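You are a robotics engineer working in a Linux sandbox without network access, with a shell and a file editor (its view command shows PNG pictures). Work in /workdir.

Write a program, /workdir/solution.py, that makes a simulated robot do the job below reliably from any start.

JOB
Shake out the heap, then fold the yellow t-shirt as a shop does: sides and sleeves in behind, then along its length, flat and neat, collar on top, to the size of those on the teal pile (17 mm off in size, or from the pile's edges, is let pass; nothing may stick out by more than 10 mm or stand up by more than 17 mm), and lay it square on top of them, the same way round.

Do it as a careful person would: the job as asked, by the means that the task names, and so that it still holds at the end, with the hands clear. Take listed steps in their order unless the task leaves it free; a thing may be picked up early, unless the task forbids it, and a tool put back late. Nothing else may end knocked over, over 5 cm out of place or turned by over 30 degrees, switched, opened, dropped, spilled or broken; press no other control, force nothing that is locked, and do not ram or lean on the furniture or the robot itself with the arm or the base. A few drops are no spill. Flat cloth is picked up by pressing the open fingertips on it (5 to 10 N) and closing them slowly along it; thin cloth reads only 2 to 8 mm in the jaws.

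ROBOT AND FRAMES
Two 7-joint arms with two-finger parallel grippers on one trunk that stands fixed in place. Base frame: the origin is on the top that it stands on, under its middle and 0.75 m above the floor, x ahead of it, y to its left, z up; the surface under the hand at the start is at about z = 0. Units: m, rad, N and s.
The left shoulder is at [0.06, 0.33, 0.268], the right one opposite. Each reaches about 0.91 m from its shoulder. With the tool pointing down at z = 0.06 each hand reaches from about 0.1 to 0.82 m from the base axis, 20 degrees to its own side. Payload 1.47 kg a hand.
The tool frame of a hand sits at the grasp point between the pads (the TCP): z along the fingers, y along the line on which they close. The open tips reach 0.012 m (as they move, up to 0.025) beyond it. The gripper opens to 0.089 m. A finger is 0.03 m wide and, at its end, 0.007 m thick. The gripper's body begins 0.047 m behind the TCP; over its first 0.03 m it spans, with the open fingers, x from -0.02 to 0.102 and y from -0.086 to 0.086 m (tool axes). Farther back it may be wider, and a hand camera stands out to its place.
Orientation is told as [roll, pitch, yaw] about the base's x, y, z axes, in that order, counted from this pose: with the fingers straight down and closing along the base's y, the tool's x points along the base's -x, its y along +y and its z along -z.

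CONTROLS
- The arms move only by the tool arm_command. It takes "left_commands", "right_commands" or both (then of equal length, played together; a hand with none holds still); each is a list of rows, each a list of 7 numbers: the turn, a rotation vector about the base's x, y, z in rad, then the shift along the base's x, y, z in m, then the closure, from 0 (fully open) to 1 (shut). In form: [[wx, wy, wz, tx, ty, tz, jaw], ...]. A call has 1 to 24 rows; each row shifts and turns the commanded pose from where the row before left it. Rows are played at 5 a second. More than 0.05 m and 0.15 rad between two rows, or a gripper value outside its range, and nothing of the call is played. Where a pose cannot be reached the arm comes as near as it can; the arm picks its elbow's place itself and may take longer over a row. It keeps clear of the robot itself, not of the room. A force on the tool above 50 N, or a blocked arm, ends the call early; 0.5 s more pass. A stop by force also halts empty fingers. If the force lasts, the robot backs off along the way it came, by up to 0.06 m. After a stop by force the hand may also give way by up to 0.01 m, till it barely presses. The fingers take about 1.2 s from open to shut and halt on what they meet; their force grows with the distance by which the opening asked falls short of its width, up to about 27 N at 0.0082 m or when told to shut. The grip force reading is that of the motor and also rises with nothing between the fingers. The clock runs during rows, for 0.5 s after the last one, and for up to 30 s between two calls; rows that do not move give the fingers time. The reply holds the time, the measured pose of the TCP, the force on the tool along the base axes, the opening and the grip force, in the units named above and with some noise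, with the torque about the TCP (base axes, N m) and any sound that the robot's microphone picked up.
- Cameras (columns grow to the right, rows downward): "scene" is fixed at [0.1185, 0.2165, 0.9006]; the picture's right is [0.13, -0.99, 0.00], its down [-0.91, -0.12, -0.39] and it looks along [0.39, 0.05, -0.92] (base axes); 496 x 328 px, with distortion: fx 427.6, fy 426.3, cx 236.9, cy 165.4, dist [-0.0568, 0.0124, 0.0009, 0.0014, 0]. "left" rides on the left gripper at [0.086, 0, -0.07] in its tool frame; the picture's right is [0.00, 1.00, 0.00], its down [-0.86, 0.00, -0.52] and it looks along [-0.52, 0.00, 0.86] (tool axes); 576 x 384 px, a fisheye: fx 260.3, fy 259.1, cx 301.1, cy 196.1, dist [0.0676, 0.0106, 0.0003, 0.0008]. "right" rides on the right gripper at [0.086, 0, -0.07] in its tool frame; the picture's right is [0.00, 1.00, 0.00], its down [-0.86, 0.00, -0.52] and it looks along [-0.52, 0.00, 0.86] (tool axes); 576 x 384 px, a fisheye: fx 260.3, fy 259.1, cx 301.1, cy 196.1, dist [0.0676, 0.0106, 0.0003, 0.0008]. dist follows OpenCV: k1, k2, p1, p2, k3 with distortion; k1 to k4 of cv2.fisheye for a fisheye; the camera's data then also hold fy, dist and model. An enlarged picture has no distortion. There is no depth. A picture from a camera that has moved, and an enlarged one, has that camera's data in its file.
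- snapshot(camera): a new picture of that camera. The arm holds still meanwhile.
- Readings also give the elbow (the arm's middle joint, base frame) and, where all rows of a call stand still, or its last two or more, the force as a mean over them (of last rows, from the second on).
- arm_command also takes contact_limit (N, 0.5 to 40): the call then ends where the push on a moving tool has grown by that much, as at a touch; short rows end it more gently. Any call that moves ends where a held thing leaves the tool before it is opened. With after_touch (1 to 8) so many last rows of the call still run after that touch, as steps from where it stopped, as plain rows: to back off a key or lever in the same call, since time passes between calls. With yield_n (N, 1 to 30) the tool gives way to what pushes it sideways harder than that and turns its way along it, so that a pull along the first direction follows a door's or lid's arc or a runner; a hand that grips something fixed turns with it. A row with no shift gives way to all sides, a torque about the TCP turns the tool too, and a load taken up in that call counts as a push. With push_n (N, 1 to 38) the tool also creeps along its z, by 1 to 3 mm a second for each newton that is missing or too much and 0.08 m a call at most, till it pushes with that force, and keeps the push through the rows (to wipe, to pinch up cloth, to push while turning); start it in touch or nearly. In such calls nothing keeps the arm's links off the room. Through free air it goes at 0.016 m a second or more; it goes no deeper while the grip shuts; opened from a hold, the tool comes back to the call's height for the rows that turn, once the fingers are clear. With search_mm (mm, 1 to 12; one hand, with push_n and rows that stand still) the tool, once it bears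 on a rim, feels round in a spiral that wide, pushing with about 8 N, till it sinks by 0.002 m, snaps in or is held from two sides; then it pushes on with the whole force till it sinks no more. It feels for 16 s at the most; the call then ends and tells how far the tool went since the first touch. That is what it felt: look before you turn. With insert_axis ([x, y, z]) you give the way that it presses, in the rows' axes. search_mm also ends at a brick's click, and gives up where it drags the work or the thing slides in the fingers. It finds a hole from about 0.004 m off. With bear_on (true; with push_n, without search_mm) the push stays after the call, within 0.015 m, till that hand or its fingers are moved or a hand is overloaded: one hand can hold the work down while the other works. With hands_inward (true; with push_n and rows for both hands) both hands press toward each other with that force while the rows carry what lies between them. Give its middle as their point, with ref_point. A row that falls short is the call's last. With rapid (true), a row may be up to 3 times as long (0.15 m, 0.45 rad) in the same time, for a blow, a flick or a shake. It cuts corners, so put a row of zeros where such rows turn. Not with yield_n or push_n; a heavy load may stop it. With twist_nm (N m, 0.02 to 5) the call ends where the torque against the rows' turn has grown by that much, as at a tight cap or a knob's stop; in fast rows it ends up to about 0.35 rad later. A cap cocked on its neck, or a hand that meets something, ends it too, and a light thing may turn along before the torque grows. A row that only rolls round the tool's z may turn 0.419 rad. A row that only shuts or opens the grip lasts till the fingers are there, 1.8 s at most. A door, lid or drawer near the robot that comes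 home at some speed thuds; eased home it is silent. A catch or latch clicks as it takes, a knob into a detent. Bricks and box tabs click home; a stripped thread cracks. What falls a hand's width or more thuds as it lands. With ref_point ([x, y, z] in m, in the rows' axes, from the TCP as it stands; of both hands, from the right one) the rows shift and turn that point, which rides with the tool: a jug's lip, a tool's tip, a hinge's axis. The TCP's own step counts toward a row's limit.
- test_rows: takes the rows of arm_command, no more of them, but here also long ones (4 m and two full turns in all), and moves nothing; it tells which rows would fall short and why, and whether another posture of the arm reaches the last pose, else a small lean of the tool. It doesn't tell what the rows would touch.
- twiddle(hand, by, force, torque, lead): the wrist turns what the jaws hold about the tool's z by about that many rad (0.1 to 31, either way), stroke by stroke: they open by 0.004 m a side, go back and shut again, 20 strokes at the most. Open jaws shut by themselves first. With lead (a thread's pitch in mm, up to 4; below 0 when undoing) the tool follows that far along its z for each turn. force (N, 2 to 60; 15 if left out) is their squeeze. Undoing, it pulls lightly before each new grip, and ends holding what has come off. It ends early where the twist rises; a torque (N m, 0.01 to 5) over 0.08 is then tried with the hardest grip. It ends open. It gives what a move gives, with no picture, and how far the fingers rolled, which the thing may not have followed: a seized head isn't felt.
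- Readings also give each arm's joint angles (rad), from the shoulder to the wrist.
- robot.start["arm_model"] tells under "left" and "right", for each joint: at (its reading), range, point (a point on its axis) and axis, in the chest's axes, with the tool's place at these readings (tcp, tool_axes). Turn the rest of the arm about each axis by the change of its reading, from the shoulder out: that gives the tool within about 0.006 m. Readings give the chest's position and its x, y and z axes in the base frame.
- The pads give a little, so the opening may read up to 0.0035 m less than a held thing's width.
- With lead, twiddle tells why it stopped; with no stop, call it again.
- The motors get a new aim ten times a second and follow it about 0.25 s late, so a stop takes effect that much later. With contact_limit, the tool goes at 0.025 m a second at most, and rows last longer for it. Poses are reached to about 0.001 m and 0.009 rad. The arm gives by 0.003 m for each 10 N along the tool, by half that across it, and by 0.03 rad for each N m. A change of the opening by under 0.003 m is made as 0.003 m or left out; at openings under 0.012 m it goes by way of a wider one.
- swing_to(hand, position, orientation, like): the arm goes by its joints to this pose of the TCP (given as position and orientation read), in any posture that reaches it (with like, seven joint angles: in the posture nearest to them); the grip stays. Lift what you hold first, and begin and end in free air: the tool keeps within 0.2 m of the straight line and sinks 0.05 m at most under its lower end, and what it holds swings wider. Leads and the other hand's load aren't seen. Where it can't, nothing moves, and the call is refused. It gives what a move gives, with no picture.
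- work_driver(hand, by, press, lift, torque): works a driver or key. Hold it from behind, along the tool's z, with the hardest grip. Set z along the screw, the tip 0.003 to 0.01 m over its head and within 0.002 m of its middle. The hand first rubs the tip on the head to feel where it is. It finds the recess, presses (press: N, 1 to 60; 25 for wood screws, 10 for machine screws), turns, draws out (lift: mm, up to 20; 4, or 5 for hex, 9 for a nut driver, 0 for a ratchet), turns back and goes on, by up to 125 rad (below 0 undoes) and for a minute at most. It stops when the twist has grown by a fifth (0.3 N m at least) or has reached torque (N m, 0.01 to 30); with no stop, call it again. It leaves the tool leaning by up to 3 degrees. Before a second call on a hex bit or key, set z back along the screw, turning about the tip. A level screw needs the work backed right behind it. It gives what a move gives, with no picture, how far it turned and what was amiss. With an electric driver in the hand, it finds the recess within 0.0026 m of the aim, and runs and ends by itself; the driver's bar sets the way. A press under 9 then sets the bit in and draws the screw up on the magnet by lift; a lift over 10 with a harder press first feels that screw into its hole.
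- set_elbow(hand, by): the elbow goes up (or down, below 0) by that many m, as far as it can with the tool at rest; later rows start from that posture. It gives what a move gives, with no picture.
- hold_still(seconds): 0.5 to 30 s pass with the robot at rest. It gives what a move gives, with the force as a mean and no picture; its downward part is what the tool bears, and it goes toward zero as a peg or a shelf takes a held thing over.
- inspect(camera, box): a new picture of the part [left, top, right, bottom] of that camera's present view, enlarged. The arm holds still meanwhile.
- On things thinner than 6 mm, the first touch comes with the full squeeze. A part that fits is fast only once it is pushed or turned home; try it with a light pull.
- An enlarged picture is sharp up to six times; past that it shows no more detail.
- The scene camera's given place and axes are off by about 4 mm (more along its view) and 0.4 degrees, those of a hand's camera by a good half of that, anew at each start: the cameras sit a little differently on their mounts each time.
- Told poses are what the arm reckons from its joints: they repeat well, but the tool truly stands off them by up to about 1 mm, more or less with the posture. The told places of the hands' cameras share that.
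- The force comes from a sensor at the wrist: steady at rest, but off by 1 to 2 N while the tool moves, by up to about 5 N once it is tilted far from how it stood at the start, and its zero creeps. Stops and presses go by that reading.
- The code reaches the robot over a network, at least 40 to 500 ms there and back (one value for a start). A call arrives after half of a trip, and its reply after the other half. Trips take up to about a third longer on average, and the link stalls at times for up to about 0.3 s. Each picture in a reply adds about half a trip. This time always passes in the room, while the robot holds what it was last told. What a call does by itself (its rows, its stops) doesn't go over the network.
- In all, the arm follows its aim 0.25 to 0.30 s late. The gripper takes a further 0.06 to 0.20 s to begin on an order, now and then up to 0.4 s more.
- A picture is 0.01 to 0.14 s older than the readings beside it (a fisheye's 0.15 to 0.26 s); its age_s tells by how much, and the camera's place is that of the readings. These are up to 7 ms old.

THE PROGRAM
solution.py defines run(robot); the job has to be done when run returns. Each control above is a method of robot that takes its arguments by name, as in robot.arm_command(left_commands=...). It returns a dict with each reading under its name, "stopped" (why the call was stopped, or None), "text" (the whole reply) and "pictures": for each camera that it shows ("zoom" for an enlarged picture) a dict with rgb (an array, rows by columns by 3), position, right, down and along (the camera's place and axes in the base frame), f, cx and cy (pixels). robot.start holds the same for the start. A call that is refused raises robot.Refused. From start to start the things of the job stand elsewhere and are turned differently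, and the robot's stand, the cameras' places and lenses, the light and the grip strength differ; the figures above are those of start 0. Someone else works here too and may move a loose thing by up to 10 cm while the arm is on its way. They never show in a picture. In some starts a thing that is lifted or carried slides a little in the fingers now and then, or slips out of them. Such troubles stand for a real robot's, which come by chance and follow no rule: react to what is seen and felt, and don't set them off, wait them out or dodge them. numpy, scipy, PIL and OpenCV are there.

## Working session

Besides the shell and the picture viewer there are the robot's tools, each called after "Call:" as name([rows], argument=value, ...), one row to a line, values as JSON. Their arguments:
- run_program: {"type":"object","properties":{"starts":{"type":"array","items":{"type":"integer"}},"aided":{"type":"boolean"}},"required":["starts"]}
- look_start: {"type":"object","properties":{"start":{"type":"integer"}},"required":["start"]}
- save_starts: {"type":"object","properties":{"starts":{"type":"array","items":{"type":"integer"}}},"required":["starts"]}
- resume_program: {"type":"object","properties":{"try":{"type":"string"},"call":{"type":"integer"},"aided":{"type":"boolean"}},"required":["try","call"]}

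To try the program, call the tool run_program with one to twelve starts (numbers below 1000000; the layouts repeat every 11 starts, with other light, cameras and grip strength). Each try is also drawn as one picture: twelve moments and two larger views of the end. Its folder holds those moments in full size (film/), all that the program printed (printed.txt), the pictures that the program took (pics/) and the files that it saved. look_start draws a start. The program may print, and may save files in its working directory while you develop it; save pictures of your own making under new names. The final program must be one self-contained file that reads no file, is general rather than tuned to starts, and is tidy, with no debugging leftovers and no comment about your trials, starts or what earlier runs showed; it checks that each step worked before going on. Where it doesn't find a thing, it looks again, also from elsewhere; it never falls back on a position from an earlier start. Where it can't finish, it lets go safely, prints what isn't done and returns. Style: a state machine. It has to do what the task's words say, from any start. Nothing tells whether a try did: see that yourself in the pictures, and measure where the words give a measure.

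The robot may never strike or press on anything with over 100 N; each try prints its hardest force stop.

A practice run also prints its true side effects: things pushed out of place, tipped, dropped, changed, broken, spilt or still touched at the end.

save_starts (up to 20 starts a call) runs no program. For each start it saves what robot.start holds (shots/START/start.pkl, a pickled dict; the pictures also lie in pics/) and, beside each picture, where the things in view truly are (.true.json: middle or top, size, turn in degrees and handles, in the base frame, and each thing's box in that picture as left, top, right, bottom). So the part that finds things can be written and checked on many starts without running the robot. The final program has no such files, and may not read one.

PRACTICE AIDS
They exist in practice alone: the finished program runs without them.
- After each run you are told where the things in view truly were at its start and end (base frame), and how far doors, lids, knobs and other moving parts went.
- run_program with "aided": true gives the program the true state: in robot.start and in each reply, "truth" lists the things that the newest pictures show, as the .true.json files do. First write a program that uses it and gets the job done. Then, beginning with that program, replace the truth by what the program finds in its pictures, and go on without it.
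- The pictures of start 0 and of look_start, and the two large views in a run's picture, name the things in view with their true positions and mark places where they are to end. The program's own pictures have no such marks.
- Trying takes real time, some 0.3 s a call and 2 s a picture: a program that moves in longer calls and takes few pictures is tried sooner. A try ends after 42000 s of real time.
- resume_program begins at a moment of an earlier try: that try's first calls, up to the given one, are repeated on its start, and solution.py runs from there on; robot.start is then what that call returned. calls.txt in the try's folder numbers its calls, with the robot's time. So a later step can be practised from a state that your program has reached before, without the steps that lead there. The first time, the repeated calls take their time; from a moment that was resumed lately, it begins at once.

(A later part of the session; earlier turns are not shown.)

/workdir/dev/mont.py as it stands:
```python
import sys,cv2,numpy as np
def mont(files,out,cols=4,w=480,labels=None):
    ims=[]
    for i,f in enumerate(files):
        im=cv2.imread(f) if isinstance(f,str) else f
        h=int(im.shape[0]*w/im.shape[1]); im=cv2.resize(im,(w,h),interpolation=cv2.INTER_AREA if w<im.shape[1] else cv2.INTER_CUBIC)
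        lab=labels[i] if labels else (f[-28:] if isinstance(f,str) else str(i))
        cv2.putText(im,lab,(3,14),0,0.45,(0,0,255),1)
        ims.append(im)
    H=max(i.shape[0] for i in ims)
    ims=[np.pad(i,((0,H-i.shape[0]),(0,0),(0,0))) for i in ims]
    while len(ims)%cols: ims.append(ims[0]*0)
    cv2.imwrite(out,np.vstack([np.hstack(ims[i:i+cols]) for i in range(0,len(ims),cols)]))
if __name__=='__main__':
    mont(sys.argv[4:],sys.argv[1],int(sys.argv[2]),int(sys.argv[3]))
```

View /workdir/view/a.png

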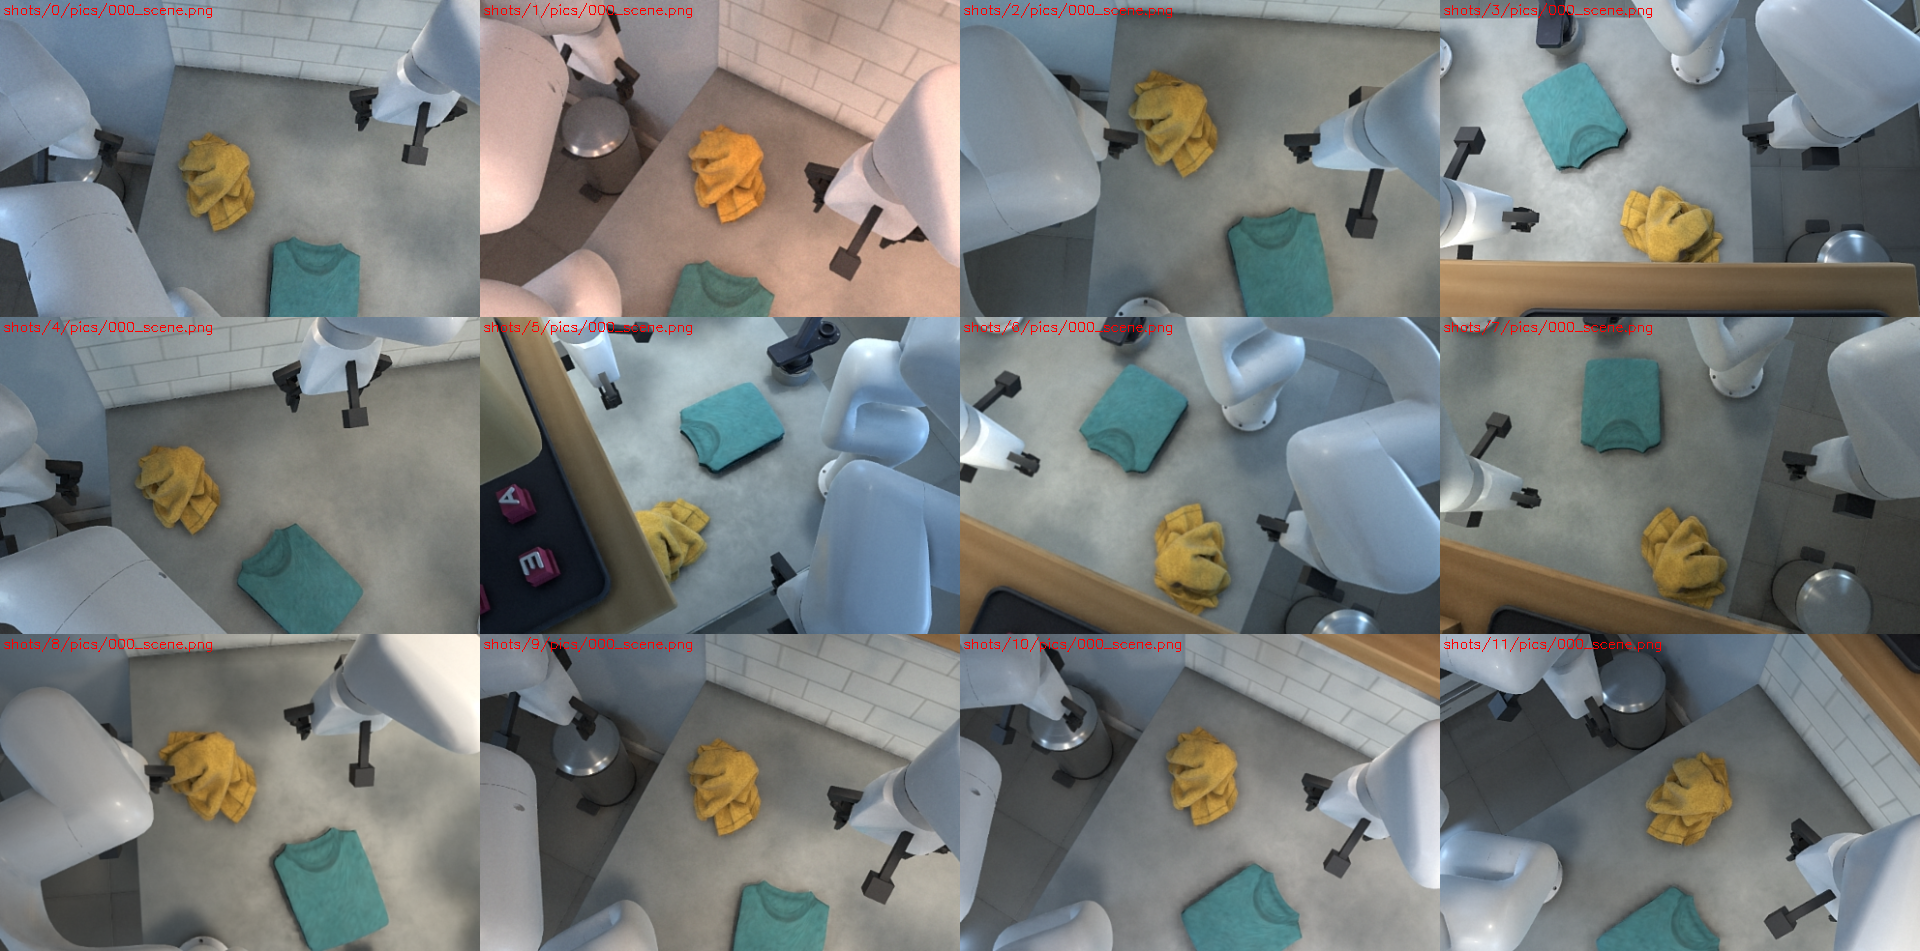

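View /workdir/view/b.png

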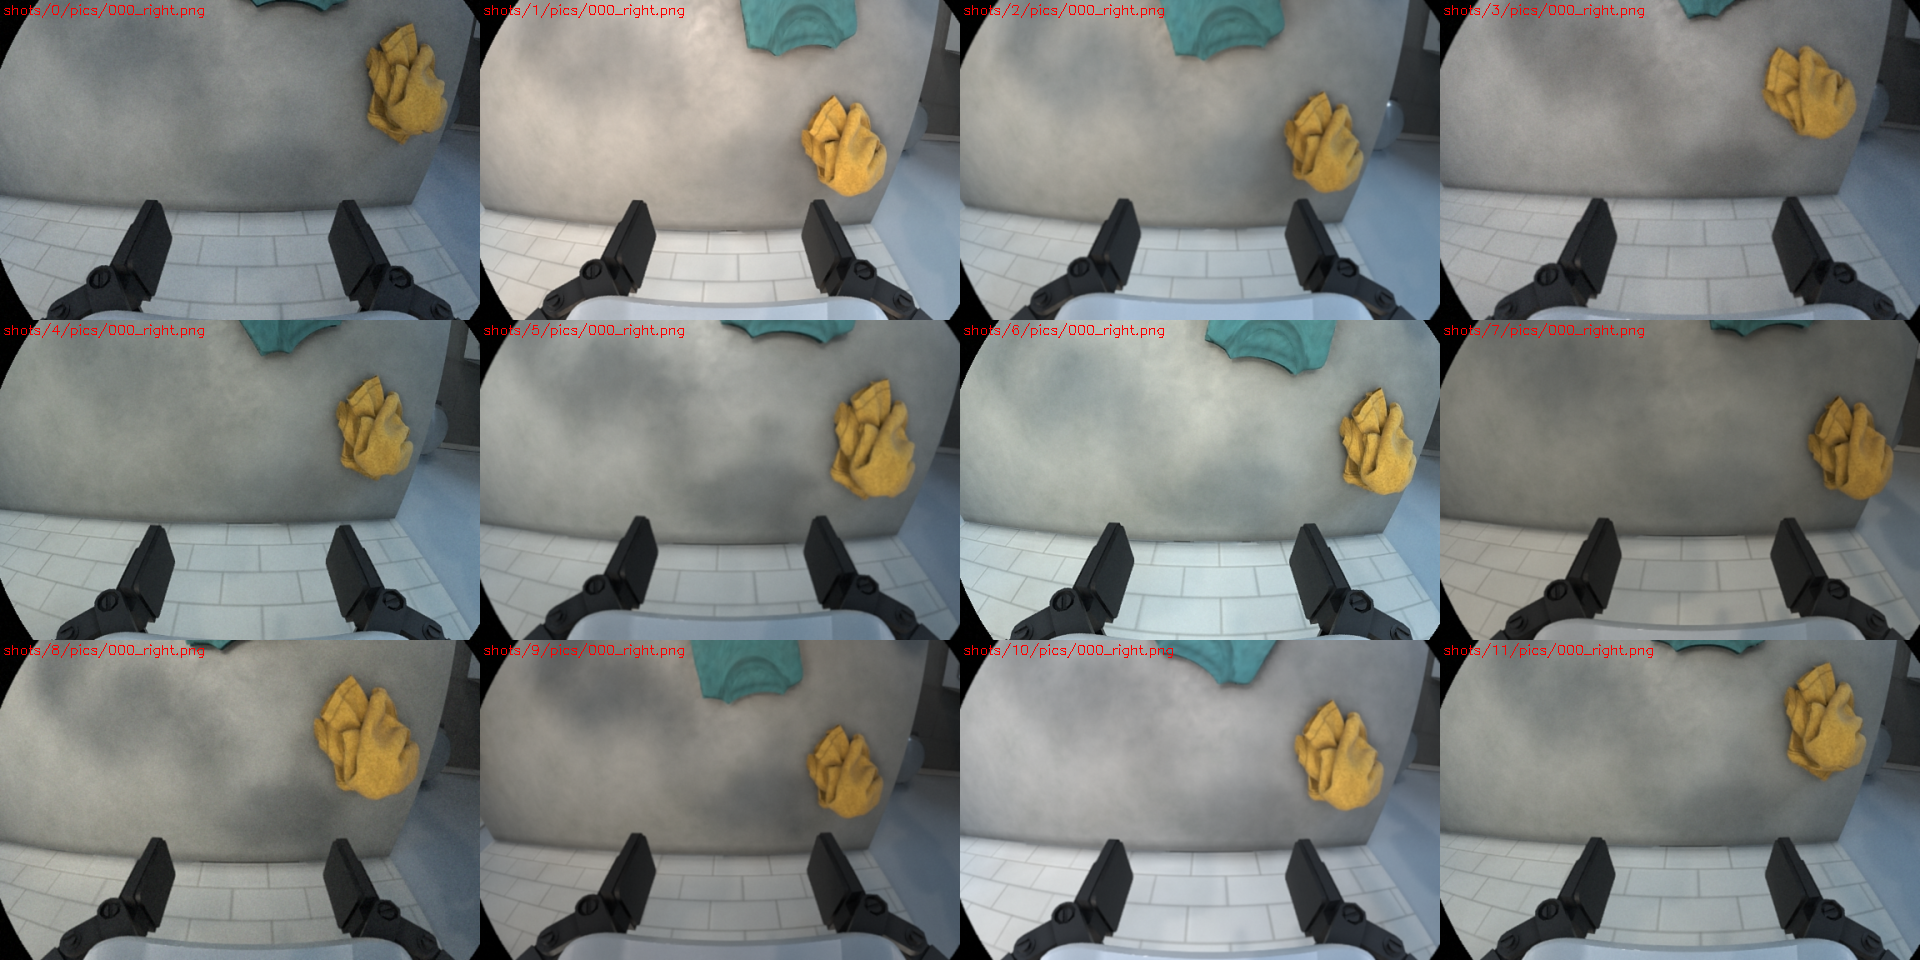

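```bash
cd /workdir; cat > dev/base.py <<'E'
import time, pickle
import numpy as np, cv2
from scipy.spatial.transform import Rotation as Rot
R0=np.diag([-1.,1.,-1.])
def rpy(r=0,p=0,y=0): return Rot.from_euler('xyz',[r,p,y]).as_matrix()@R0
class Bot:
    def __init__(s,robot):
        s.r=robot; s.last=robot.start; s.jaw={h:(0. if robot.start[h+'_finger_gap']>0.03 else 1.) for h in('left','right')}; s.n=0
        for h in s.jaw:
            g=robot.start[h+'_finger_gap']
            s.jaw[h]=1. if g<0.012 else float(np.clip(1-g/0.089,0,1))
    def pos(s,h): return np.array(s.last[h+'_position'])
    def rot(s,h): return rpy(*s.last[h+'_orientation'])
    def cmd(s,**k):
        t=time.time(); s.last=s.r.arm_command(**k)
        if s.last['stopped']: print('STOP',s.last['stopped'])
        return s.last
    def go(s,left=None,right=None,step=0.04,astep=0.13,**k):
        T={h:t for h,t in(('left',left),('right',right)) if t is not None}
        n=1;D={}
        for h,t in T.items():
            p=s.pos(h) if t[0] is None else np.array(t[0],float); R=s.rot(h) if len(t)<2 or t[1] is None else t[1]
            if len(t)>2: s.jaw[h]=t[2]
            w=Rot.from_matrix(R@s.rot(h).T).as_rotvec(); d=p-s.pos(h); D[h]=(w,d)
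            n=max(n,int(np.ceil(np.linalg.norm(d)/step)),int(np.ceil(np.linalg.norm(w)/astep)))
        for i in range(0,n,24):
            m=min(24,n-i)
            s.cmd(**{h+'_commands':[[*map(float,w/n),*map(float,d/n),s.jaw[h]]]*m for h,(w,d) in D.items()},**k)
            if s.last['stopped']: break
        return s.last
    def snap(s,c,name=None):
        r=s.r.snapshot(camera=c); p=r['pictures'][c]
        if name: pickle.dump((p,{k:v for k,v in r.items() if k!='pictures'}),open(name+'.pkl','wb'))
        return p
    def say(s,tag=''):
        L=s.last
        print(tag,'t=%.1f'%L['time'],*['%s p%s o%s f%s gap %.4f'%(h[0],L[h+'_position'],L[h+'_orientation'],L[h+'_force'],L[h+'_finger_gap']) for h in('left','right')])
E
cat dev/base.py > solution.py; cat >> solution.py <<'E'
def run(robot):
    b=Bot(robot); t0=time.time()
    r=b.go(left=([0.35,0.30,0.40],rpy(0,0.5,0)),right=([0.35,-0.3,0.40],rpy(0,0.5,0)))
    print(r['text']); print(list(r.keys()), list(r['pictures'].keys()), time.time()-t0)
    for c in('left','right','scene'): b.snap(c,'s0'+c)
    print(time.time()-t0)
    b.go(left=([0.35,0.30,0.40],rpy(0,-0.9,0)),right=([0.35,-0.3,0.40],rpy(0,-0.9,0))); b.say()
    for c in('left','right'): b.snap(c,'s1'+c)
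    b.go(left=([0.35,0.30,0.40],rpy(0,0.5,0)),right=([0.3,-0.55,0.40],rpy(0,0.5,0))); b.say()
    for c in('right',): b.snap(c,'s2'+c)
    print(time.time()-t0)
    b.go(right=([0.45,-0.2,0.05],rpy(0,0,0))); b.say()
    r=b.go(right=([0.45,-0.2,0.0],rpy(0,0,0)),contact_limit=4); print(r['text'])
    b.go(right=([0.45,-0.2,0.1],rpy(0,0,0))); b.say()
    print(time.time()-t0)
E
```

```text
(no output)
```

Call:
run_program(starts=[0], aided=true)

```text
start 0: the program ran to its end; ended at 18 s after 12 calls; force stops 0; side effects: none; picture: runs/003_start0/film.png
truly, at the start (base frame, m): yellow t-shirt middle [0.442, 0.291, 0.032], its own corners (two of the hem, then the upper outer ends) [[0.461, 0.368, 0.001], [0.447, 0.297, 0.001], [0.333, 0.273, 0.001], [0.532, 0.321, 0.001]], the middle of its top edge [0.396, 0.218, 0.005], 21% lying open; folded teal t-shirt middle [0.214, 0.06, 0.031], turned -91.0 degrees; folded teal t-shirt middle [0.218, 0.058, 0.01], turned -91.0 degrees
truly, at the end (base frame, m): yellow t-shirt middle [0.442, 0.291, 0.032], its own corners (two of the hem, then the upper outer ends) [[0.461, 0.368, 0.001], [0.447, 0.297, 0.001], [0.333, 0.273, 0.001], [0.532, 0.321, 0.001]], the middle of its top edge [0.396, 0.218, 0.005], 21% lying open; folded teal t-shirt middle [0.214, 0.06, 0.031], turned -91.0 degrees; folded teal t-shirt middle [0.218, 0.058, 0.01], turned -91.0 degrees
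he arm was blocked; the commanded pose is now the measured one
['stopped', 'text', 'time', 'left_position', 'left_orientation', 'left_force', 'left_torque', 'left_finger_gap', 'left_grasp_force', 'left_joint angles', 'left_elbow', 'right_position', 'right_orientation', 'right_force', 'right_torque', 'right_finger_gap', 'right_grasp_force', 'right_joint angles', 'right_elbow', "left joints allow a turn about the tool's z of", "right joints allow a turn about the tool's z of", 'the right wrist leant on something, up to 35 N', 'chest position', 'chest axes', 'stops so far', 'stopped in row 8 (right hand)', 'truth', 'pictures'] [] 9.016499757766724
15.143145561218262
 t=5.8 l p[0.3496, 0.3013, 0.3994] o[-0.005, -0.899, 0.003] f[-0.4, 1.0, -1.6] gap 0.0888 r p[0.3495, -0.2973, 0.3997] o[-0.005, -0.901, 0.007] f[-0.1, -0.5, -0.2] gap 0.0888
 t=9.3 l p[0.3495, 0.3002, 0.401] o[-0.002, 0.496, 0.0] f[1.3, -0.6, 0.1] gap 0.0888 r p[0.3001, -0.5511, 0.4003] o[0.0, 0.503, 0.0] f[0.1, 0.1, 0.3] gap 0.0888
38.22909927368164
 t=13.7 l p[0.3495, 0.3002, 0.4005] o[-0.003, 0.496, 0.0] f[1.0, -0.6, 0.0] gap 0.0888 r p[0.4502, -0.201, 0.0505] o[-0.002, -0.002, -0.005] f[-0.3, -0.1, 0.2] gap 0.0888
STOP stopped in row 2 (right hand): the force on the tool changed by as much as was asked; the commanded pose now lies on the row's line, as far along as the tool got
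time: 16.3
left_position: [0.3495, 0.3002, 0.4005]
left_orientation: [-0.003, 0.496, 0.0]
left_force: [1.0, -0.6, -0.1]
left_torque: [0.07, 0.13, -0.04]
left_finger_gap: 0.0888
left_grasp_force: 0.2
left_joint angles: [-0.871, -0.262, 0.785, 1.707, 0.136, 2.115, 3.033]
left_elbow: [0.0629, 0.275, 0.561]
right_position: [0.4503, -0.2002, 0.0119]
right_orientation: [0.0, 0.0, 0.0]
right_force: [-0.1, -0.4, 0.8]
right_torque: [0.04, -0.05, -0.01]
right_finger_gap: 0.0888
right_grasp_force: 0.1
right_joint angles: [2.089, -1.07, -1.77, 2.351, -1.321, 1.091, -1.957]
right_elbow: [0.2339, -0.5319, 0.4]
right joints allow a turn about the tool's z of: [5.585, -1.047]
chest position: [0.0001, 0.0001, 0.2679]
chest axes: [[1.0, 0.0, 0.0], [0.0, 1.0, 0.0], [0.0, 0.0, 1.0]]
stops so far: 1
stopped in row 2 (right hand): the force on the tool changed by as much as was asked; the commanded pose now lies on the row's line, as far along as the tool got
 t=18.4 l p[0.3495, 0.3002, 0.4005] o[-0.003, 0.496, 0.0] f[1.0, -0.6, -0.1] gap 0.0888 r p[0.4493, -0.1989, 0.0995] o[-0.002, 0.0, 0.0] f[0.0, -0.1, 0.3] gap 0.0888
65.16554808616638
```

```bash
cd /workdir; ls -R runs | tail -70
```

```text
runs:
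002_start1
003_start0

runs/002_start1:
pics

runs/002_start1/pics:
000_left.json
000_left.png
000_right.json
000_right.png
000_scene.json
000_scene.png

runs/003_start0:
calls.txt
film
film.png
pics
printed.txt
s0left.pkl
s0right.pkl
s0scene.pkl
s1left.pkl
s1right.pkl
s2right.pkl
solution.py

runs/003_start0/film:
00_0s.png
01_0s.png
02_3s.png
03_3s.png
04_3s.png
05_9s.png
06_9s.png
07_16s.png
08_16s.png
09_16s.png
10_18s.png
11_18s.png

runs/003_start0/pics:
000_left.json
000_left.png
000_right.json
000_right.png
000_scene.json
000_scene.png
002_left.json
002_left.png
003_right.json
003_right.png
004_scene.json
004_scene.png
006_left.json
006_left.png
007_right.json
007_right.png
010_right.json
010_right.png
```

```bash
cd /workdir; head -32 runs/003_start0/printed.txt; cat runs/003_start0/calls.txt | cut -c1-200; python3 dev/mont.py view/a.png 3 576 runs/003_start0/pics/00[2-9]*.png runs/003_start0/pics/010*.png
```

```text
STOP stopped in row 8 (right hand): the arm was blocked; the commanded pose is now the measured one
time: 2.2
left_position: [0.3499, 0.3501, 0.3724]
left_orientation: [0.009, 0.36, 0.003]
left_force: [0.5, -1.4, 0.7]
left_torque: [0.14, 0.05, -0.06]
left_finger_gap: 0.0888
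left_grasp_force: 0.2
left_joint angles: [-0.866, -0.407, 0.632, 1.908, 0.127, 1.913, 2.85]
left_elbow: [0.034, 0.251, 0.5539]
right_position: [0.3805, -0.2197, 0.375]
right_orientation: [0.008, 0.351, 0.0]
right_force: [-0.1, 0.3, 0.5]
right_torque: [-0.05, -0.04, 0.02]
right_finger_gap: 0.0888
right_grasp_force: 0.1
right_joint angles: [0.279, -0.166, -0.021, 1.772, 0.098, 1.874, -2.866]
right_elbow: [0.0629, -0.33, 0.5659]
left joints allow a turn about the tool's z of: [6.283, -1.571]
right joints allow a turn about the tool's z of: [5.934, -0.175]
the right wrist leant on something, up to 35 N
chest position: [0.0002, -0.0, 0.2679]
chest axes: [[1.0, -0.0002, 0.0001], [0.0002, 1.0, 0.0001], [-0.0001, -0.0001, 1.0]]
stops so far: 1
stopped in row 8 (right hand): the arm was blocked; the commanded pose is now the measured one
['stopped', 'text', 'time', 'left_position', 'left_orientation', 'left_force', 'left_torque', 'left_finger_gap', 'left_grasp_force', 'left_joint angles', 'left_elbow', 'right_position', 'right_orientation', 'right_force', 'right_torque', 'right_finger_gap', 'right_grasp_force', 'right_joint angles', 'right_elbow', "left joints allow a turn about the tool's z of", "right joints allow a turn about the tool's z of", 'the right wrist leant on something, up to 35 N', 'chest position', 'chest axes', 'stops so far', 'stopped in row 8 (right hand)', 'truth', 'pictures'] [] 9.016499757766724
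15.143145561218262
 t=5.8 l p[0.3496, 0.3013, 0.3994] o[-0.005, -0.899, 0.003] f[-0.4, 1.0, -1.6] gap 0.0888 r p[0.3495, -0.2973, 0.3997] o[-0.005, -0.901, 0.007] f[-0.1, -0.5, -0.2] gap 0.0888
 t=9.3 l p[0.3495, 0.3002, 0.401] o[-0.002, 0.496, 0.0] f[1.3, -0.6, 0.1] gap 0.0888 r p[0.3001, -0.5511, 0.4003] o[0.0, 0.503, 0.0] f[0.1, 0.1, 0.3] gap 0.0888
38.22909927368164
 t=13.7 l p[0.3495, 0.3002, 0.4005] o[-0.003, 0.496, 0.0] f[1.0, -0.6, 0.0] gap 0.0888 r p[0.4502, -0.201, 0.0505] o[-0.002, -0.002, -0.005] f[-0.3, -0.1, 0.2] gap 0.0888
STOP stopped in row 2 (right hand): the force on the tool changed by as much as was asked; the commanded pose now lies on the row's line, as far along as the tool got
1 2.2 s arm_command
2 2.4 s snapshot
3 2.7 s snapshot
4 3.0 s snapshot
5 5.8 s arm_command
6 6.0 s snapshot
7 6.3 s snapshot
8 9.3 s arm_command
9 9.4 s snapshot
10 13.7 s arm_command
11 16.3 s arm_command
12 18.4 s arm_command
```

View /workdir/view/a.png

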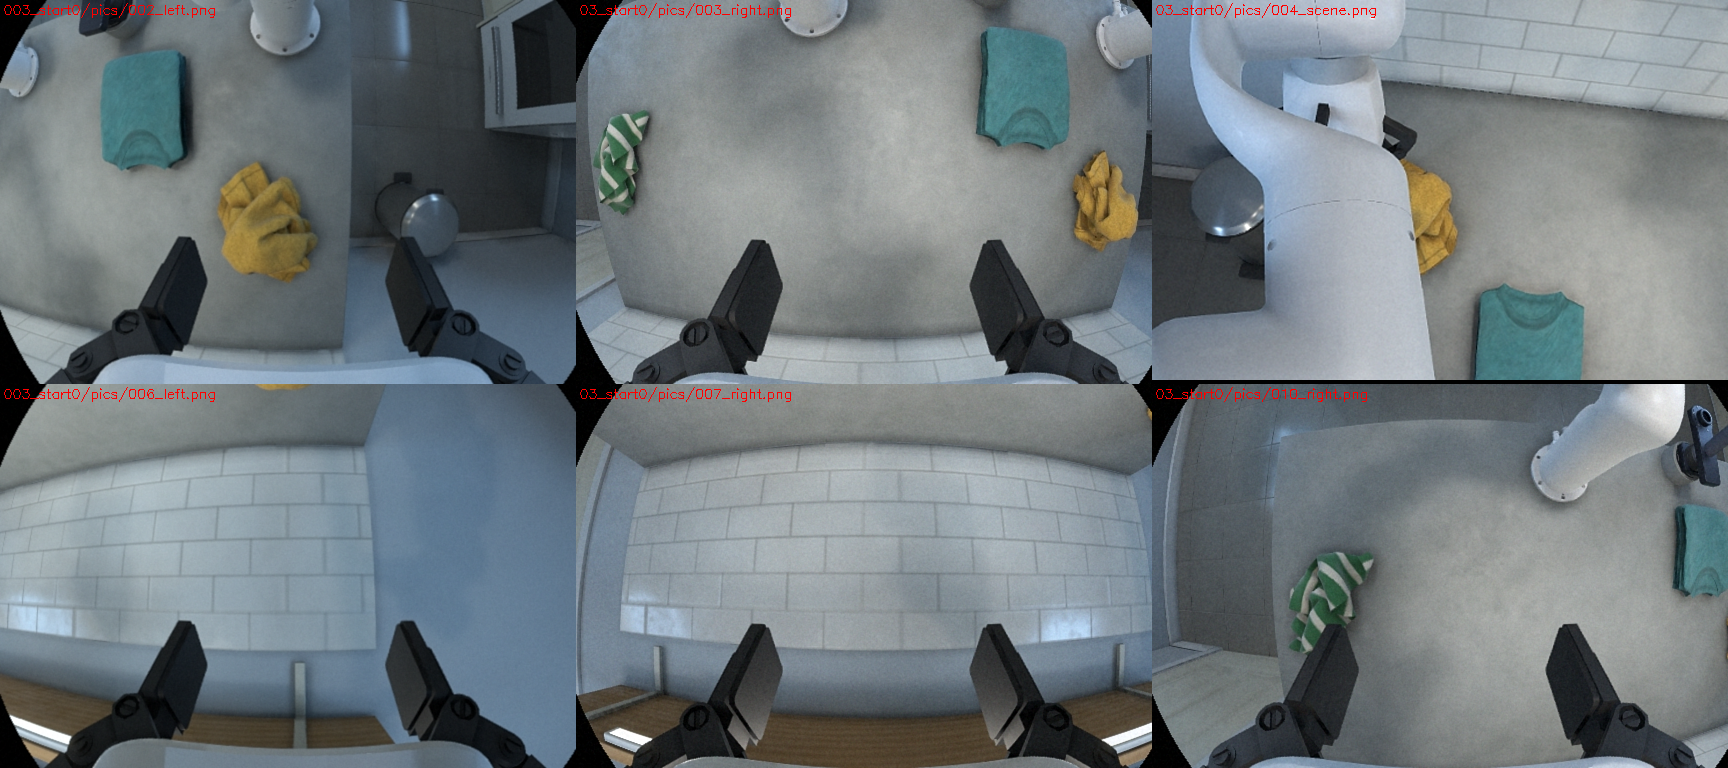

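View /workdir/runs/003_start0/film.png

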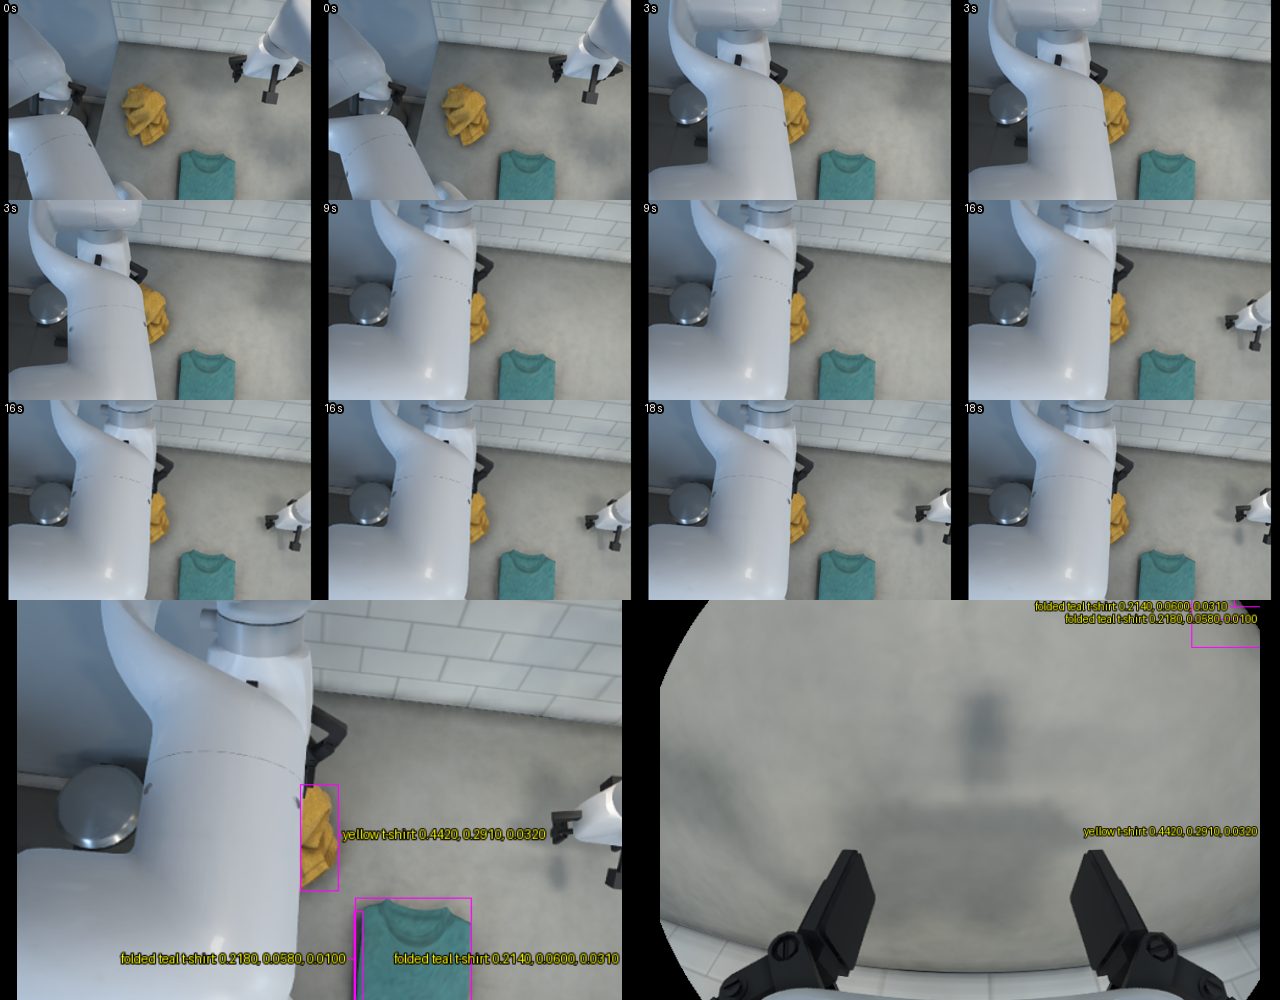

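```bash
cd /workdir; which gcc g++ cc clang tcc rustc go node; pip list 2>/dev/null; cat > dev/cam.py <<'E'
import numpy as np, cv2, json, pickle
class View:
    def __init__(s,p):
        s.rgb=np.asarray(p['rgb']); s.c=np.array(p['position'],float)
        A=np.array([p['right'],p['down'],p['along']],float); U,_,Vt=np.linalg.svd(A); s.A=U@Vt
        s.f=np.array([p['f'],p.get('fy',p['f'])],float); s.pp=np.array([p['cx'],p['cy']],float)
        s.k=np.array(p.get('dist',np.zeros(5)),float); s.fish=p.get('model')=='fisheye'
    def project(s,P):
        q=(np.asarray(P,float)-s.c)@s.A.T
        if s.fish:
            r=np.hypot(q[...,0],q[...,1])+1e-12; t=np.arctan2(r,q[...,2]); t2=t*t
            d=t*(1+t2*(s.k[0]+t2*(s.k[1]+t2*(s.k[2]+t2*s.k[3]))))
            return q[...,:2]*(d/r)[...,None]*s.f+s.pp
        z=np.maximum(q[...,2],1e-3); x=q[...,0]/z; y=q[...,1]/z; r2=np.minimum(x*x+y*y,2.)
        k1,k2,p1,p2,k3=s.k; g=1+r2*(k1+r2*(k2+r2*k3))
        return np.stack([x*g+2*p1*x*y+p2*(r2+2*x*x),y*g+p1*(r2+2*y*y)+2*p2*x*y],-1)*s.f+s.pp
    def rays(s,uv):
        m=(np.asarray(uv,float)-s.pp)/s.f
        if s.fish:
            d=np.hypot(m[...,0],m[...,1])+1e-12; t=d.copy()
            for _ in range(12):
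                t2=t*t; t=d/(1+t2*(s.k[0]+t2*(s.k[1]+t2*(s.k[2]+t2*s.k[3]))))
            q=np.concatenate([m*(np.sin(t)/d)[...,None],np.cos(t)[...,None]],-1)
        else:
            k1,k2,p1,p2,k3=s.k; x,y=m[...,0].copy(),m[...,1].copy()
            for _ in range(10):
                r2=x*x+y*y; g=1+r2*(k1+r2*(k2+r2*k3))
                x,y=(m[...,0]-2*p1*x*y-p2*(r2+2*x*x))/g,(m[...,1]-p1*(r2+2*y*y)-2*p2*x*y)/g
            q=np.stack([x,y,np.ones_like(x)],-1); q/=np.linalg.norm(q,axis=-1,keepdims=True)
        return q@s.A
    def on_plane(s,uv,z=0.,axis=2):
        d=s.rays(uv); return s.c+d*((z-s.c[axis])/d[...,axis])[...,None]
    def ortho(s,x0,x1,y0,y1,res=0.002,z=0.):
        X,Y=np.meshgrid(np.arange(x1,x0,-res),np.arange(y1,y0,-res),indexing='ij')
        uv=s.project(np.stack([X,Y,np.full_like(X,z)],-1)).astype(np.float32)
        return cv2.remap(s.rgb,uv[...,0],uv[...,1],cv2.INTER_CUBIC)
def load(png):
    p=json.load(open(png[:-4]+'.json')); p['rgb']=cv2.imread(png)[...,::-1].copy(); return View(p)
def grid(im,x1,y1,res,step=0.1):
    im=im.copy()
    for x in np.arange(-1,1.5,step):
        r=int(round((x1-x)/res))
        if 0<=r<im.shape[0]: im[r,::4]=(255,0,0); cv2.putText(im,'%.2f'%x,(0,r-2),0,0.4,(255,0,0),1)
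    for y in np.arange(-1.5,1.5,step):
        c=int(round((y1-y)/res))
        if 0<=c<im.shape[1]: im[::4,c]=(255,0,0); cv2.putText(im,'%.2f'%y,(c+2,12),0,0.4,(255,0,0),1)
    return im
def save(f,rgb): cv2.imwrite(f,np.ascontiguousarray(rgb[...,::-1]))
E
python3 - <<'E'
import sys; sys.path.insert(0,'dev')
from cam import *
v=load('runs/003_start0/pics/003_right.png')
a=grid(v.ortho(-0.2,0.9,-1.1,0.6,0.002),0.9,0.6,0.002)
v=load('runs/003_start0/pics/010_right.png')
b=grid(v.ortho(-0.2,0.9,-1.1,0.6,0.002),0.9,0.6,0.002)
save('view/a.png',np.hstack([a,b]))
ims=[]
for i in [3,5,6,7,11,14,16,17]:
    v=load(f'shots/{i}/pics/000_scene.png'); ims.append(grid(v.ortho(0.35,0.65,0.05,0.55,0.00125,z=0.61),0.65,0.55,0.00125,0.05))
save('view/b.png',np.vstack([np.hstack(ims[:4]),np.hstack(ims[4:])]))
for i in range(11):
    v=load(f'shots/{i}/pics/000_right.png')
E
```

```text
which: no gcc in (/usr/local/sbin:/usr/local/bin:/usr/sbin:/usr/bin:/sbin:/bin)
which: no g++ in (/usr/local/sbin:/usr/local/bin:/usr/sbin:/usr/bin:/sbin:/bin)
which: no cc in (/usr/local/sbin:/usr/local/bin:/usr/sbin:/usr/bin:/sbin:/bin)
which: no clang in (/usr/local/sbin:/usr/local/bin:/usr/sbin:/usr/bin:/sbin:/bin)
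which: no tcc in (/usr/local/sbin:/usr/local/bin:/usr/sbin:/usr/bin:/sbin:/bin)
which: no rustc in (/usr/local/sbin:/usr/local/bin:/usr/sbin:/usr/bin:/sbin:/bin)
which: no go in (/usr/local/sbin:/usr/local/bin:/usr/sbin:/usr/bin:/sbin:/bin)
which: no node in (/usr/local/sbin:/usr/local/bin:/usr/sbin:/usr/bin:/sbin:/bin)
```

View /workdir/view/a.png

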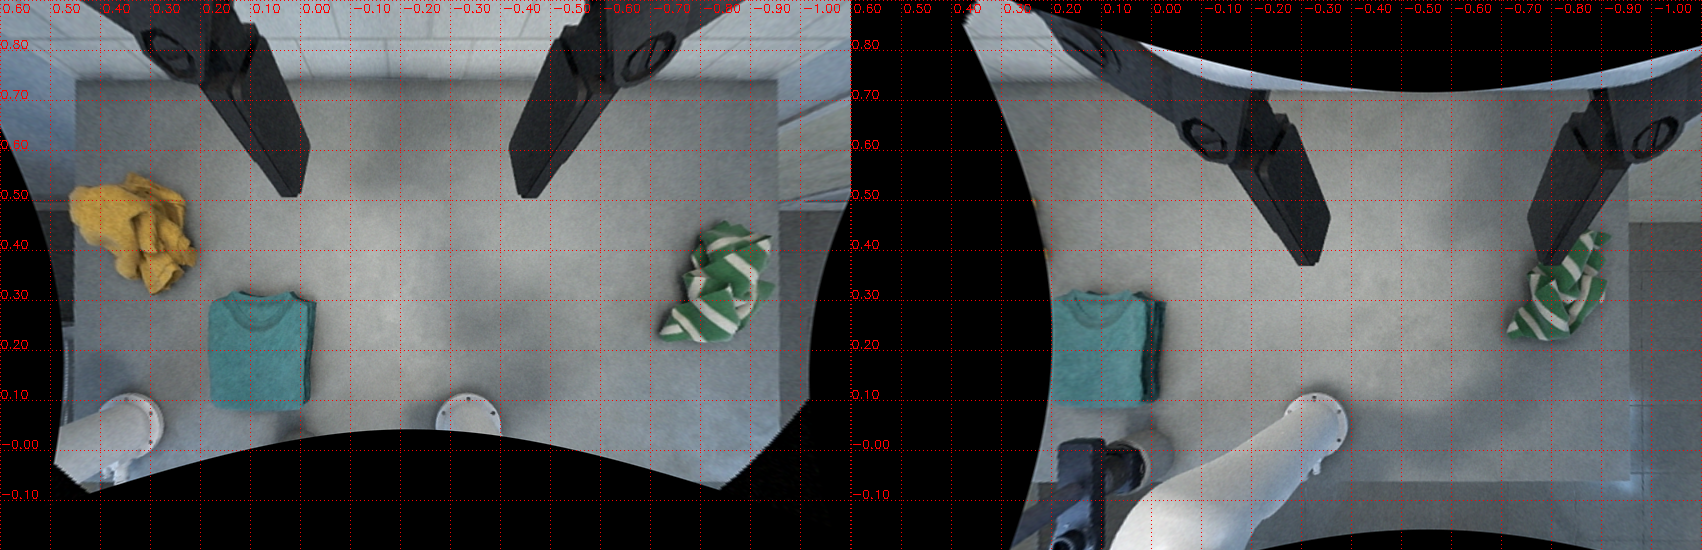

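View /workdir/view/b.png

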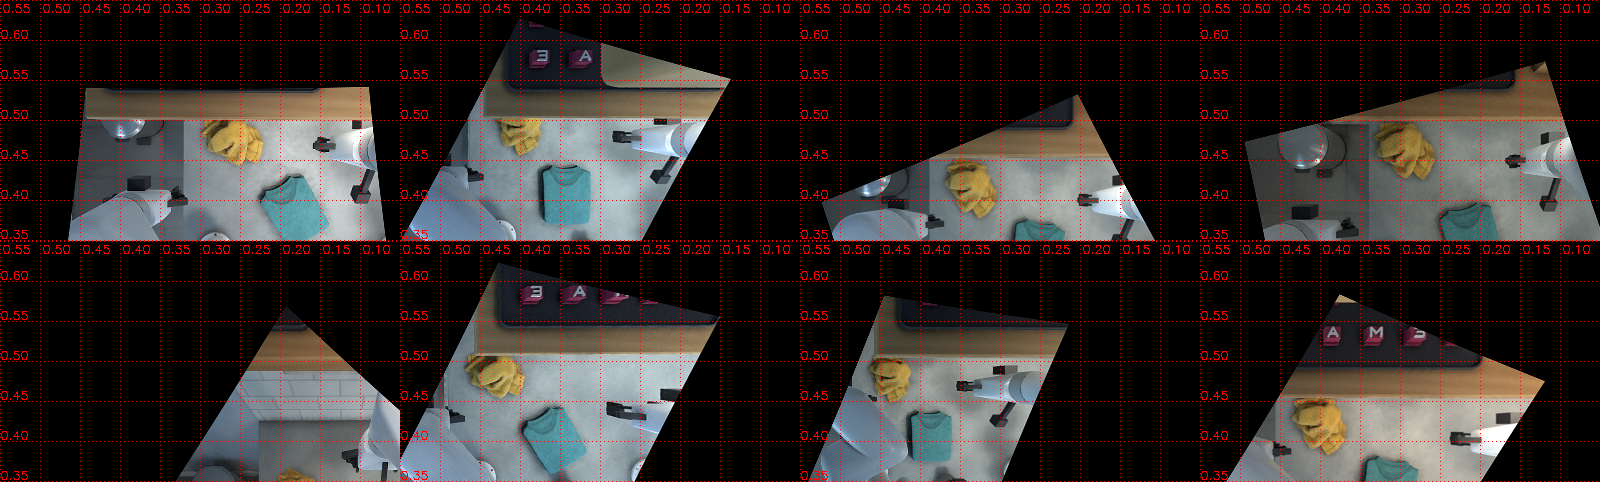

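```bash
cd /workdir; cat > dev/kin.py <<'E'
import numpy as np
from scipy.spatial.transform import Rotation as Rot
def axrot(a,t):
    K=np.array([[0,-a[2],a[1]],[a[2],0,-a[0]],[-a[1],a[0],0]])
    return np.eye(3)+np.sin(t)*K+(1-np.cos(t))*K@K
class Kin:
    def __init__(s,model,chest):
        s.q0=np.array(model['at']); s.lim=np.array(model['range']); s.pt=np.array(model['point'])+chest
        s.ax=np.array(model['axis']); s.ax/=np.linalg.norm(s.ax,axis=1,keepdims=True)
        s.tcp=np.array(model['tcp'])+chest; s.R=Rot.from_matrix(np.array(model['tool_axes']).T).as_matrix()
    def fk(s,q):
        R=np.eye(3); t=np.zeros(3); P=[];A=[]
        for i in range(7):
            P.append(R@s.pt[i]+t); A.append(R@s.ax[i])
            Q=axrot(s.ax[i],q[i]-s.q0[i]); t=t+R@(s.pt[i]-Q@s.pt[i]); R=R@Q
        return R@s.tcp+t,R@s.R,np.array(P),np.array(A)
    def ik(s,p,R,q,iters=60,rest=None):
        q=np.array(q,float)
        for i in range(iters):
            pp,RR,P,A=s.fk(q)
            e=np.r_[p-pp,0.3*Rot.from_matrix(R@RR.T).as_rotvec()]
            if np.linalg.norm(e)<2e-4 and (rest is None or i>15): break
            J=np.vstack([np.cross(A,pp-P).T,0.3*A.T]); Ji=J.T@np.linalg.inv(J@J.T+1e-4*np.eye(6))
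            d=Ji@e
            if rest is not None and i<iters-10: d+=(np.eye(7)-Ji@J)@(0.3*rest(q))
            d*=min(1,0.4/(np.abs(d).max()+1e-9))
            q=np.clip(q+d,s.lim[:,0]+0.03,s.lim[:,1]-0.03)
        return q,np.linalg.norm(e)
E
python3 - <<'E'
import sys; sys.path.insert(0,'dev')
from kin import *; from base import rpy; import pickle
np.set_printoptions(precision=3,suppress=True,linewidth=150)
d=pickle.load(open('shots/0/start.pkl','rb'))
K={h:Kin(d['arm_model'][h],np.array(d['chest position'])) for h in('left','right')}
for h,q in [('right',[0.279, -0.166, -0.021, 1.772, 0.098, 1.874, -2.866]),('left',[-0.871, -0.262, 0.785, 1.707, 0.136, 2.115, 3.033]),('right',[2.089, -1.07, -1.77, 2.351, -1.321, 1.091, -1.957])]:
    p,R,P,A=K[h].fk(q); print(p,R[:,2]); print(P[3:]); print('top of tool axis',p-0.247*R[:,2])
for h in K:
    p,R,P,A=K[h].fk(np.zeros(7)); print(h,p,R.T,P,A,sep='\n')
E
```

```text
[ 0.381 -0.219  0.374] [-0.345  0.009 -0.938]
[[ 0.064 -0.33   0.566]
 [ 0.397 -0.242  0.631]
 [ 0.397 -0.242  0.631]
 [ 0.432 -0.221  0.515]]
top of tool axis [ 0.466 -0.222  0.606]
[0.35  0.301 0.401] [-0.476 -0.003 -0.88 ]
[[0.063 0.276 0.561]
 [0.401 0.293 0.654]
 [0.401 0.293 0.654]
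 [0.421 0.301 0.533]]
top of tool axis [0.467 0.301 0.618]
[ 0.45  -0.2    0.012] [ 0.     0.001 -1.   ]
[[ 0.235 -0.532  0.399]
 [ 0.422 -0.27   0.258]
 [ 0.422 -0.27   0.258]
 [ 0.45  -0.2    0.162]]
top of tool axis [ 0.45  -0.2    0.259]
left
[-0.041  0.33   1.15 ]
[[-1.  0. -0.]
 [-0. -1.  0.]
 [-0.  0.  1.]]
[[ 0.06   0.33   0.268]
 [ 0.06   0.33   0.268]
 [ 0.06   0.33   0.561]
 [ 0.113  0.33   0.561]
 [ 0.035  0.33   0.903]
 [ 0.035  0.33   0.903]
 [-0.041  0.33   1.   ]]
[[ 0.  0. -1.]
 [ 0.  1.  0.]
 [ 0.  0. -1.]
 [ 0.  1. -0.]
 [ 0. -0. -1.]
 [ 0.  1. -0.]
 [ 0. -0. -1.]]
right
[-0.041 -0.33   1.15 ]
[[-1. -0. -0.]
 [ 0. -1. -0.]
 [-0. -0.  1.]]
[[ 0.06  -0.33   0.268]
 [ 0.06  -0.33   0.268]
 [ 0.06  -0.33   0.561]
 [ 0.113 -0.33   0.561]
 [ 0.035 -0.33   0.904]
 [ 0.035 -0.33   0.904]
 [-0.041 -0.33   1.001]]
[[ 0.  0.  1.]
 [-0.  1.  0.]
 [-0.  0.  1.]
 [-0.  1.  0.]
 [-0. -0.  1.]
 [-0.  1.  0.]
 [-0. -0.  1.]]
```

```bash
cd /workdir; cat > dev/lib1.py <<'E'
def look_rot(along,down):
    """tool rotation for a hand camera looking along `along`, picture-down roughly `down`"""
    a=np.array(along,float); a/=np.linalg.norm(a); d=np.array(down,float); d-=a*(d@a); d/=np.linalg.norm(d); r=np.cross(d,a)
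    C=np.array([[0,1,0],[-0.857,0,-0.515],[-0.515,0,0.857]]).T
    return Rot.from_matrix(np.array([r,d,a]).T@C.T).as_matrix()
def look_pose(cam,at,down):
    R=look_rot(np.array(at,float)-cam,down); return np.array(cam)-R@np.array([0.086,0,-0.07]),R
def tool(z,x):
    z=np.array(z,float); z/=np.linalg.norm(z); x=np.array(x,float); x-=z*(x@z); x/=np.linalg.norm(x); return np.array([x,np.cross(z,x),z]).T
def truth(r,tag=''):
    for t in r.get('truth',[]):
        if t['name'].startswith('yellow'): print(tag,'TRUTH',{k:v for k,v in t.items() if k not in('name','box','corners')}); return t
class Bot2(Bot):
    def __init__(s,robot):
        Bot.__init__(s,robot); m=robot.start.get('arm_model') or ARM
        s.K={h:Kin(m[h],np.array([0,0,0.268])) for h in('left','right')}
    def q(s,h): return np.array(s.last[h+'_joint angles'])
    def swing(s,h,p,R,like=None):
        o=Rot.from_matrix(R@R0.T).as_euler('xyz')
        k={} if like is None else {'like':[float(v) for v in like]}
        s.last=s.r.swing_to(hand=h,position=[float(v) for v in p],orientation=[float(v) for v in o],**k)
        if s.last['stopped']: print('STOP',s.last['stopped'])
    def grip(s,h,v,n=1):
        s.jaw[h]=v; return s.cmd(**{h+'_commands':[[0,0,0,0,0,0,v]]*n})
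    def shot(s,c,tag=''):
        r=s.r.snapshot(camera=c); truth(r,tag); return r['pictures'][c]
E
python3 - <<'E'
import pickle
d=pickle.load(open('/workdir/shots/0/start.pkl','rb'))
open('/workdir/dev/armconst.py','w').write('ARM='+repr(d['arm_model'])+'\n')
E
cat > dev/mk.sh <<'E'
#!/bin/sh
cd /workdir; cat dev/base.py dev/kin.py dev/cam.py dev/armconst.py dev/lib1.py - > solution.py; python3 -m py_compile solution.py; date
E
chmod +x dev/mk.sh; dev/mk.sh <<'E'
def run(robot):
    b=Bot2(robot); t0=time.time()
    b.go(left=([0.40,0.29,0.2],rpy(0,0.3,0)),right=([0.3,-0.35,0.3],rpy(0,0,-1.2))); b.say()
    b.shot('left'); r=robot.inspect(camera='left',box=[180,60,420,260]); print({k:v for k,v in r['pictures']['zoom'].items() if k!='rgb'},r['pictures']['zoom']['rgb'].shape)
    b.go(left=([0.45,0.30,0.15],rpy(0,0,0)))
    b.go(left=([0.45,0.30,0.04],rpy(0,0,0)),step=0.025); b.say('down')
    b.grip('left',1.); b.say('shut'); print(time.time()-t0)
    b.shot('left')
    b.go(left=([0.36,0.30,0.25],rpy(0,0,0))); b.say('up'); print(time.time()-t0)
    p,R=look_pose([0.33,-0.32,0.42],[0.33,0.3,0.35],[0,0,1])
    p,R=look_pose([0.33,-0.25,0.30],[0.33,0.3,0.35],[0,0,1])
    print(p,R)
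    b.go(left=([0.30,0.28,0.60],rpy(0,-0.9,0))); b.say('high'); print(time.time()-t0)
    b.go(right=([0.33,-0.2,0.35],tool([0,1,0.1],[0,0,-1]) if 0 else rpy(0,0.9,-1.57))); b.say()
    b.shot('right','hang'); b.shot('scene'); b.shot('left')
    print(time.time()-t0)
E
```

```text
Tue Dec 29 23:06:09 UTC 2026
```

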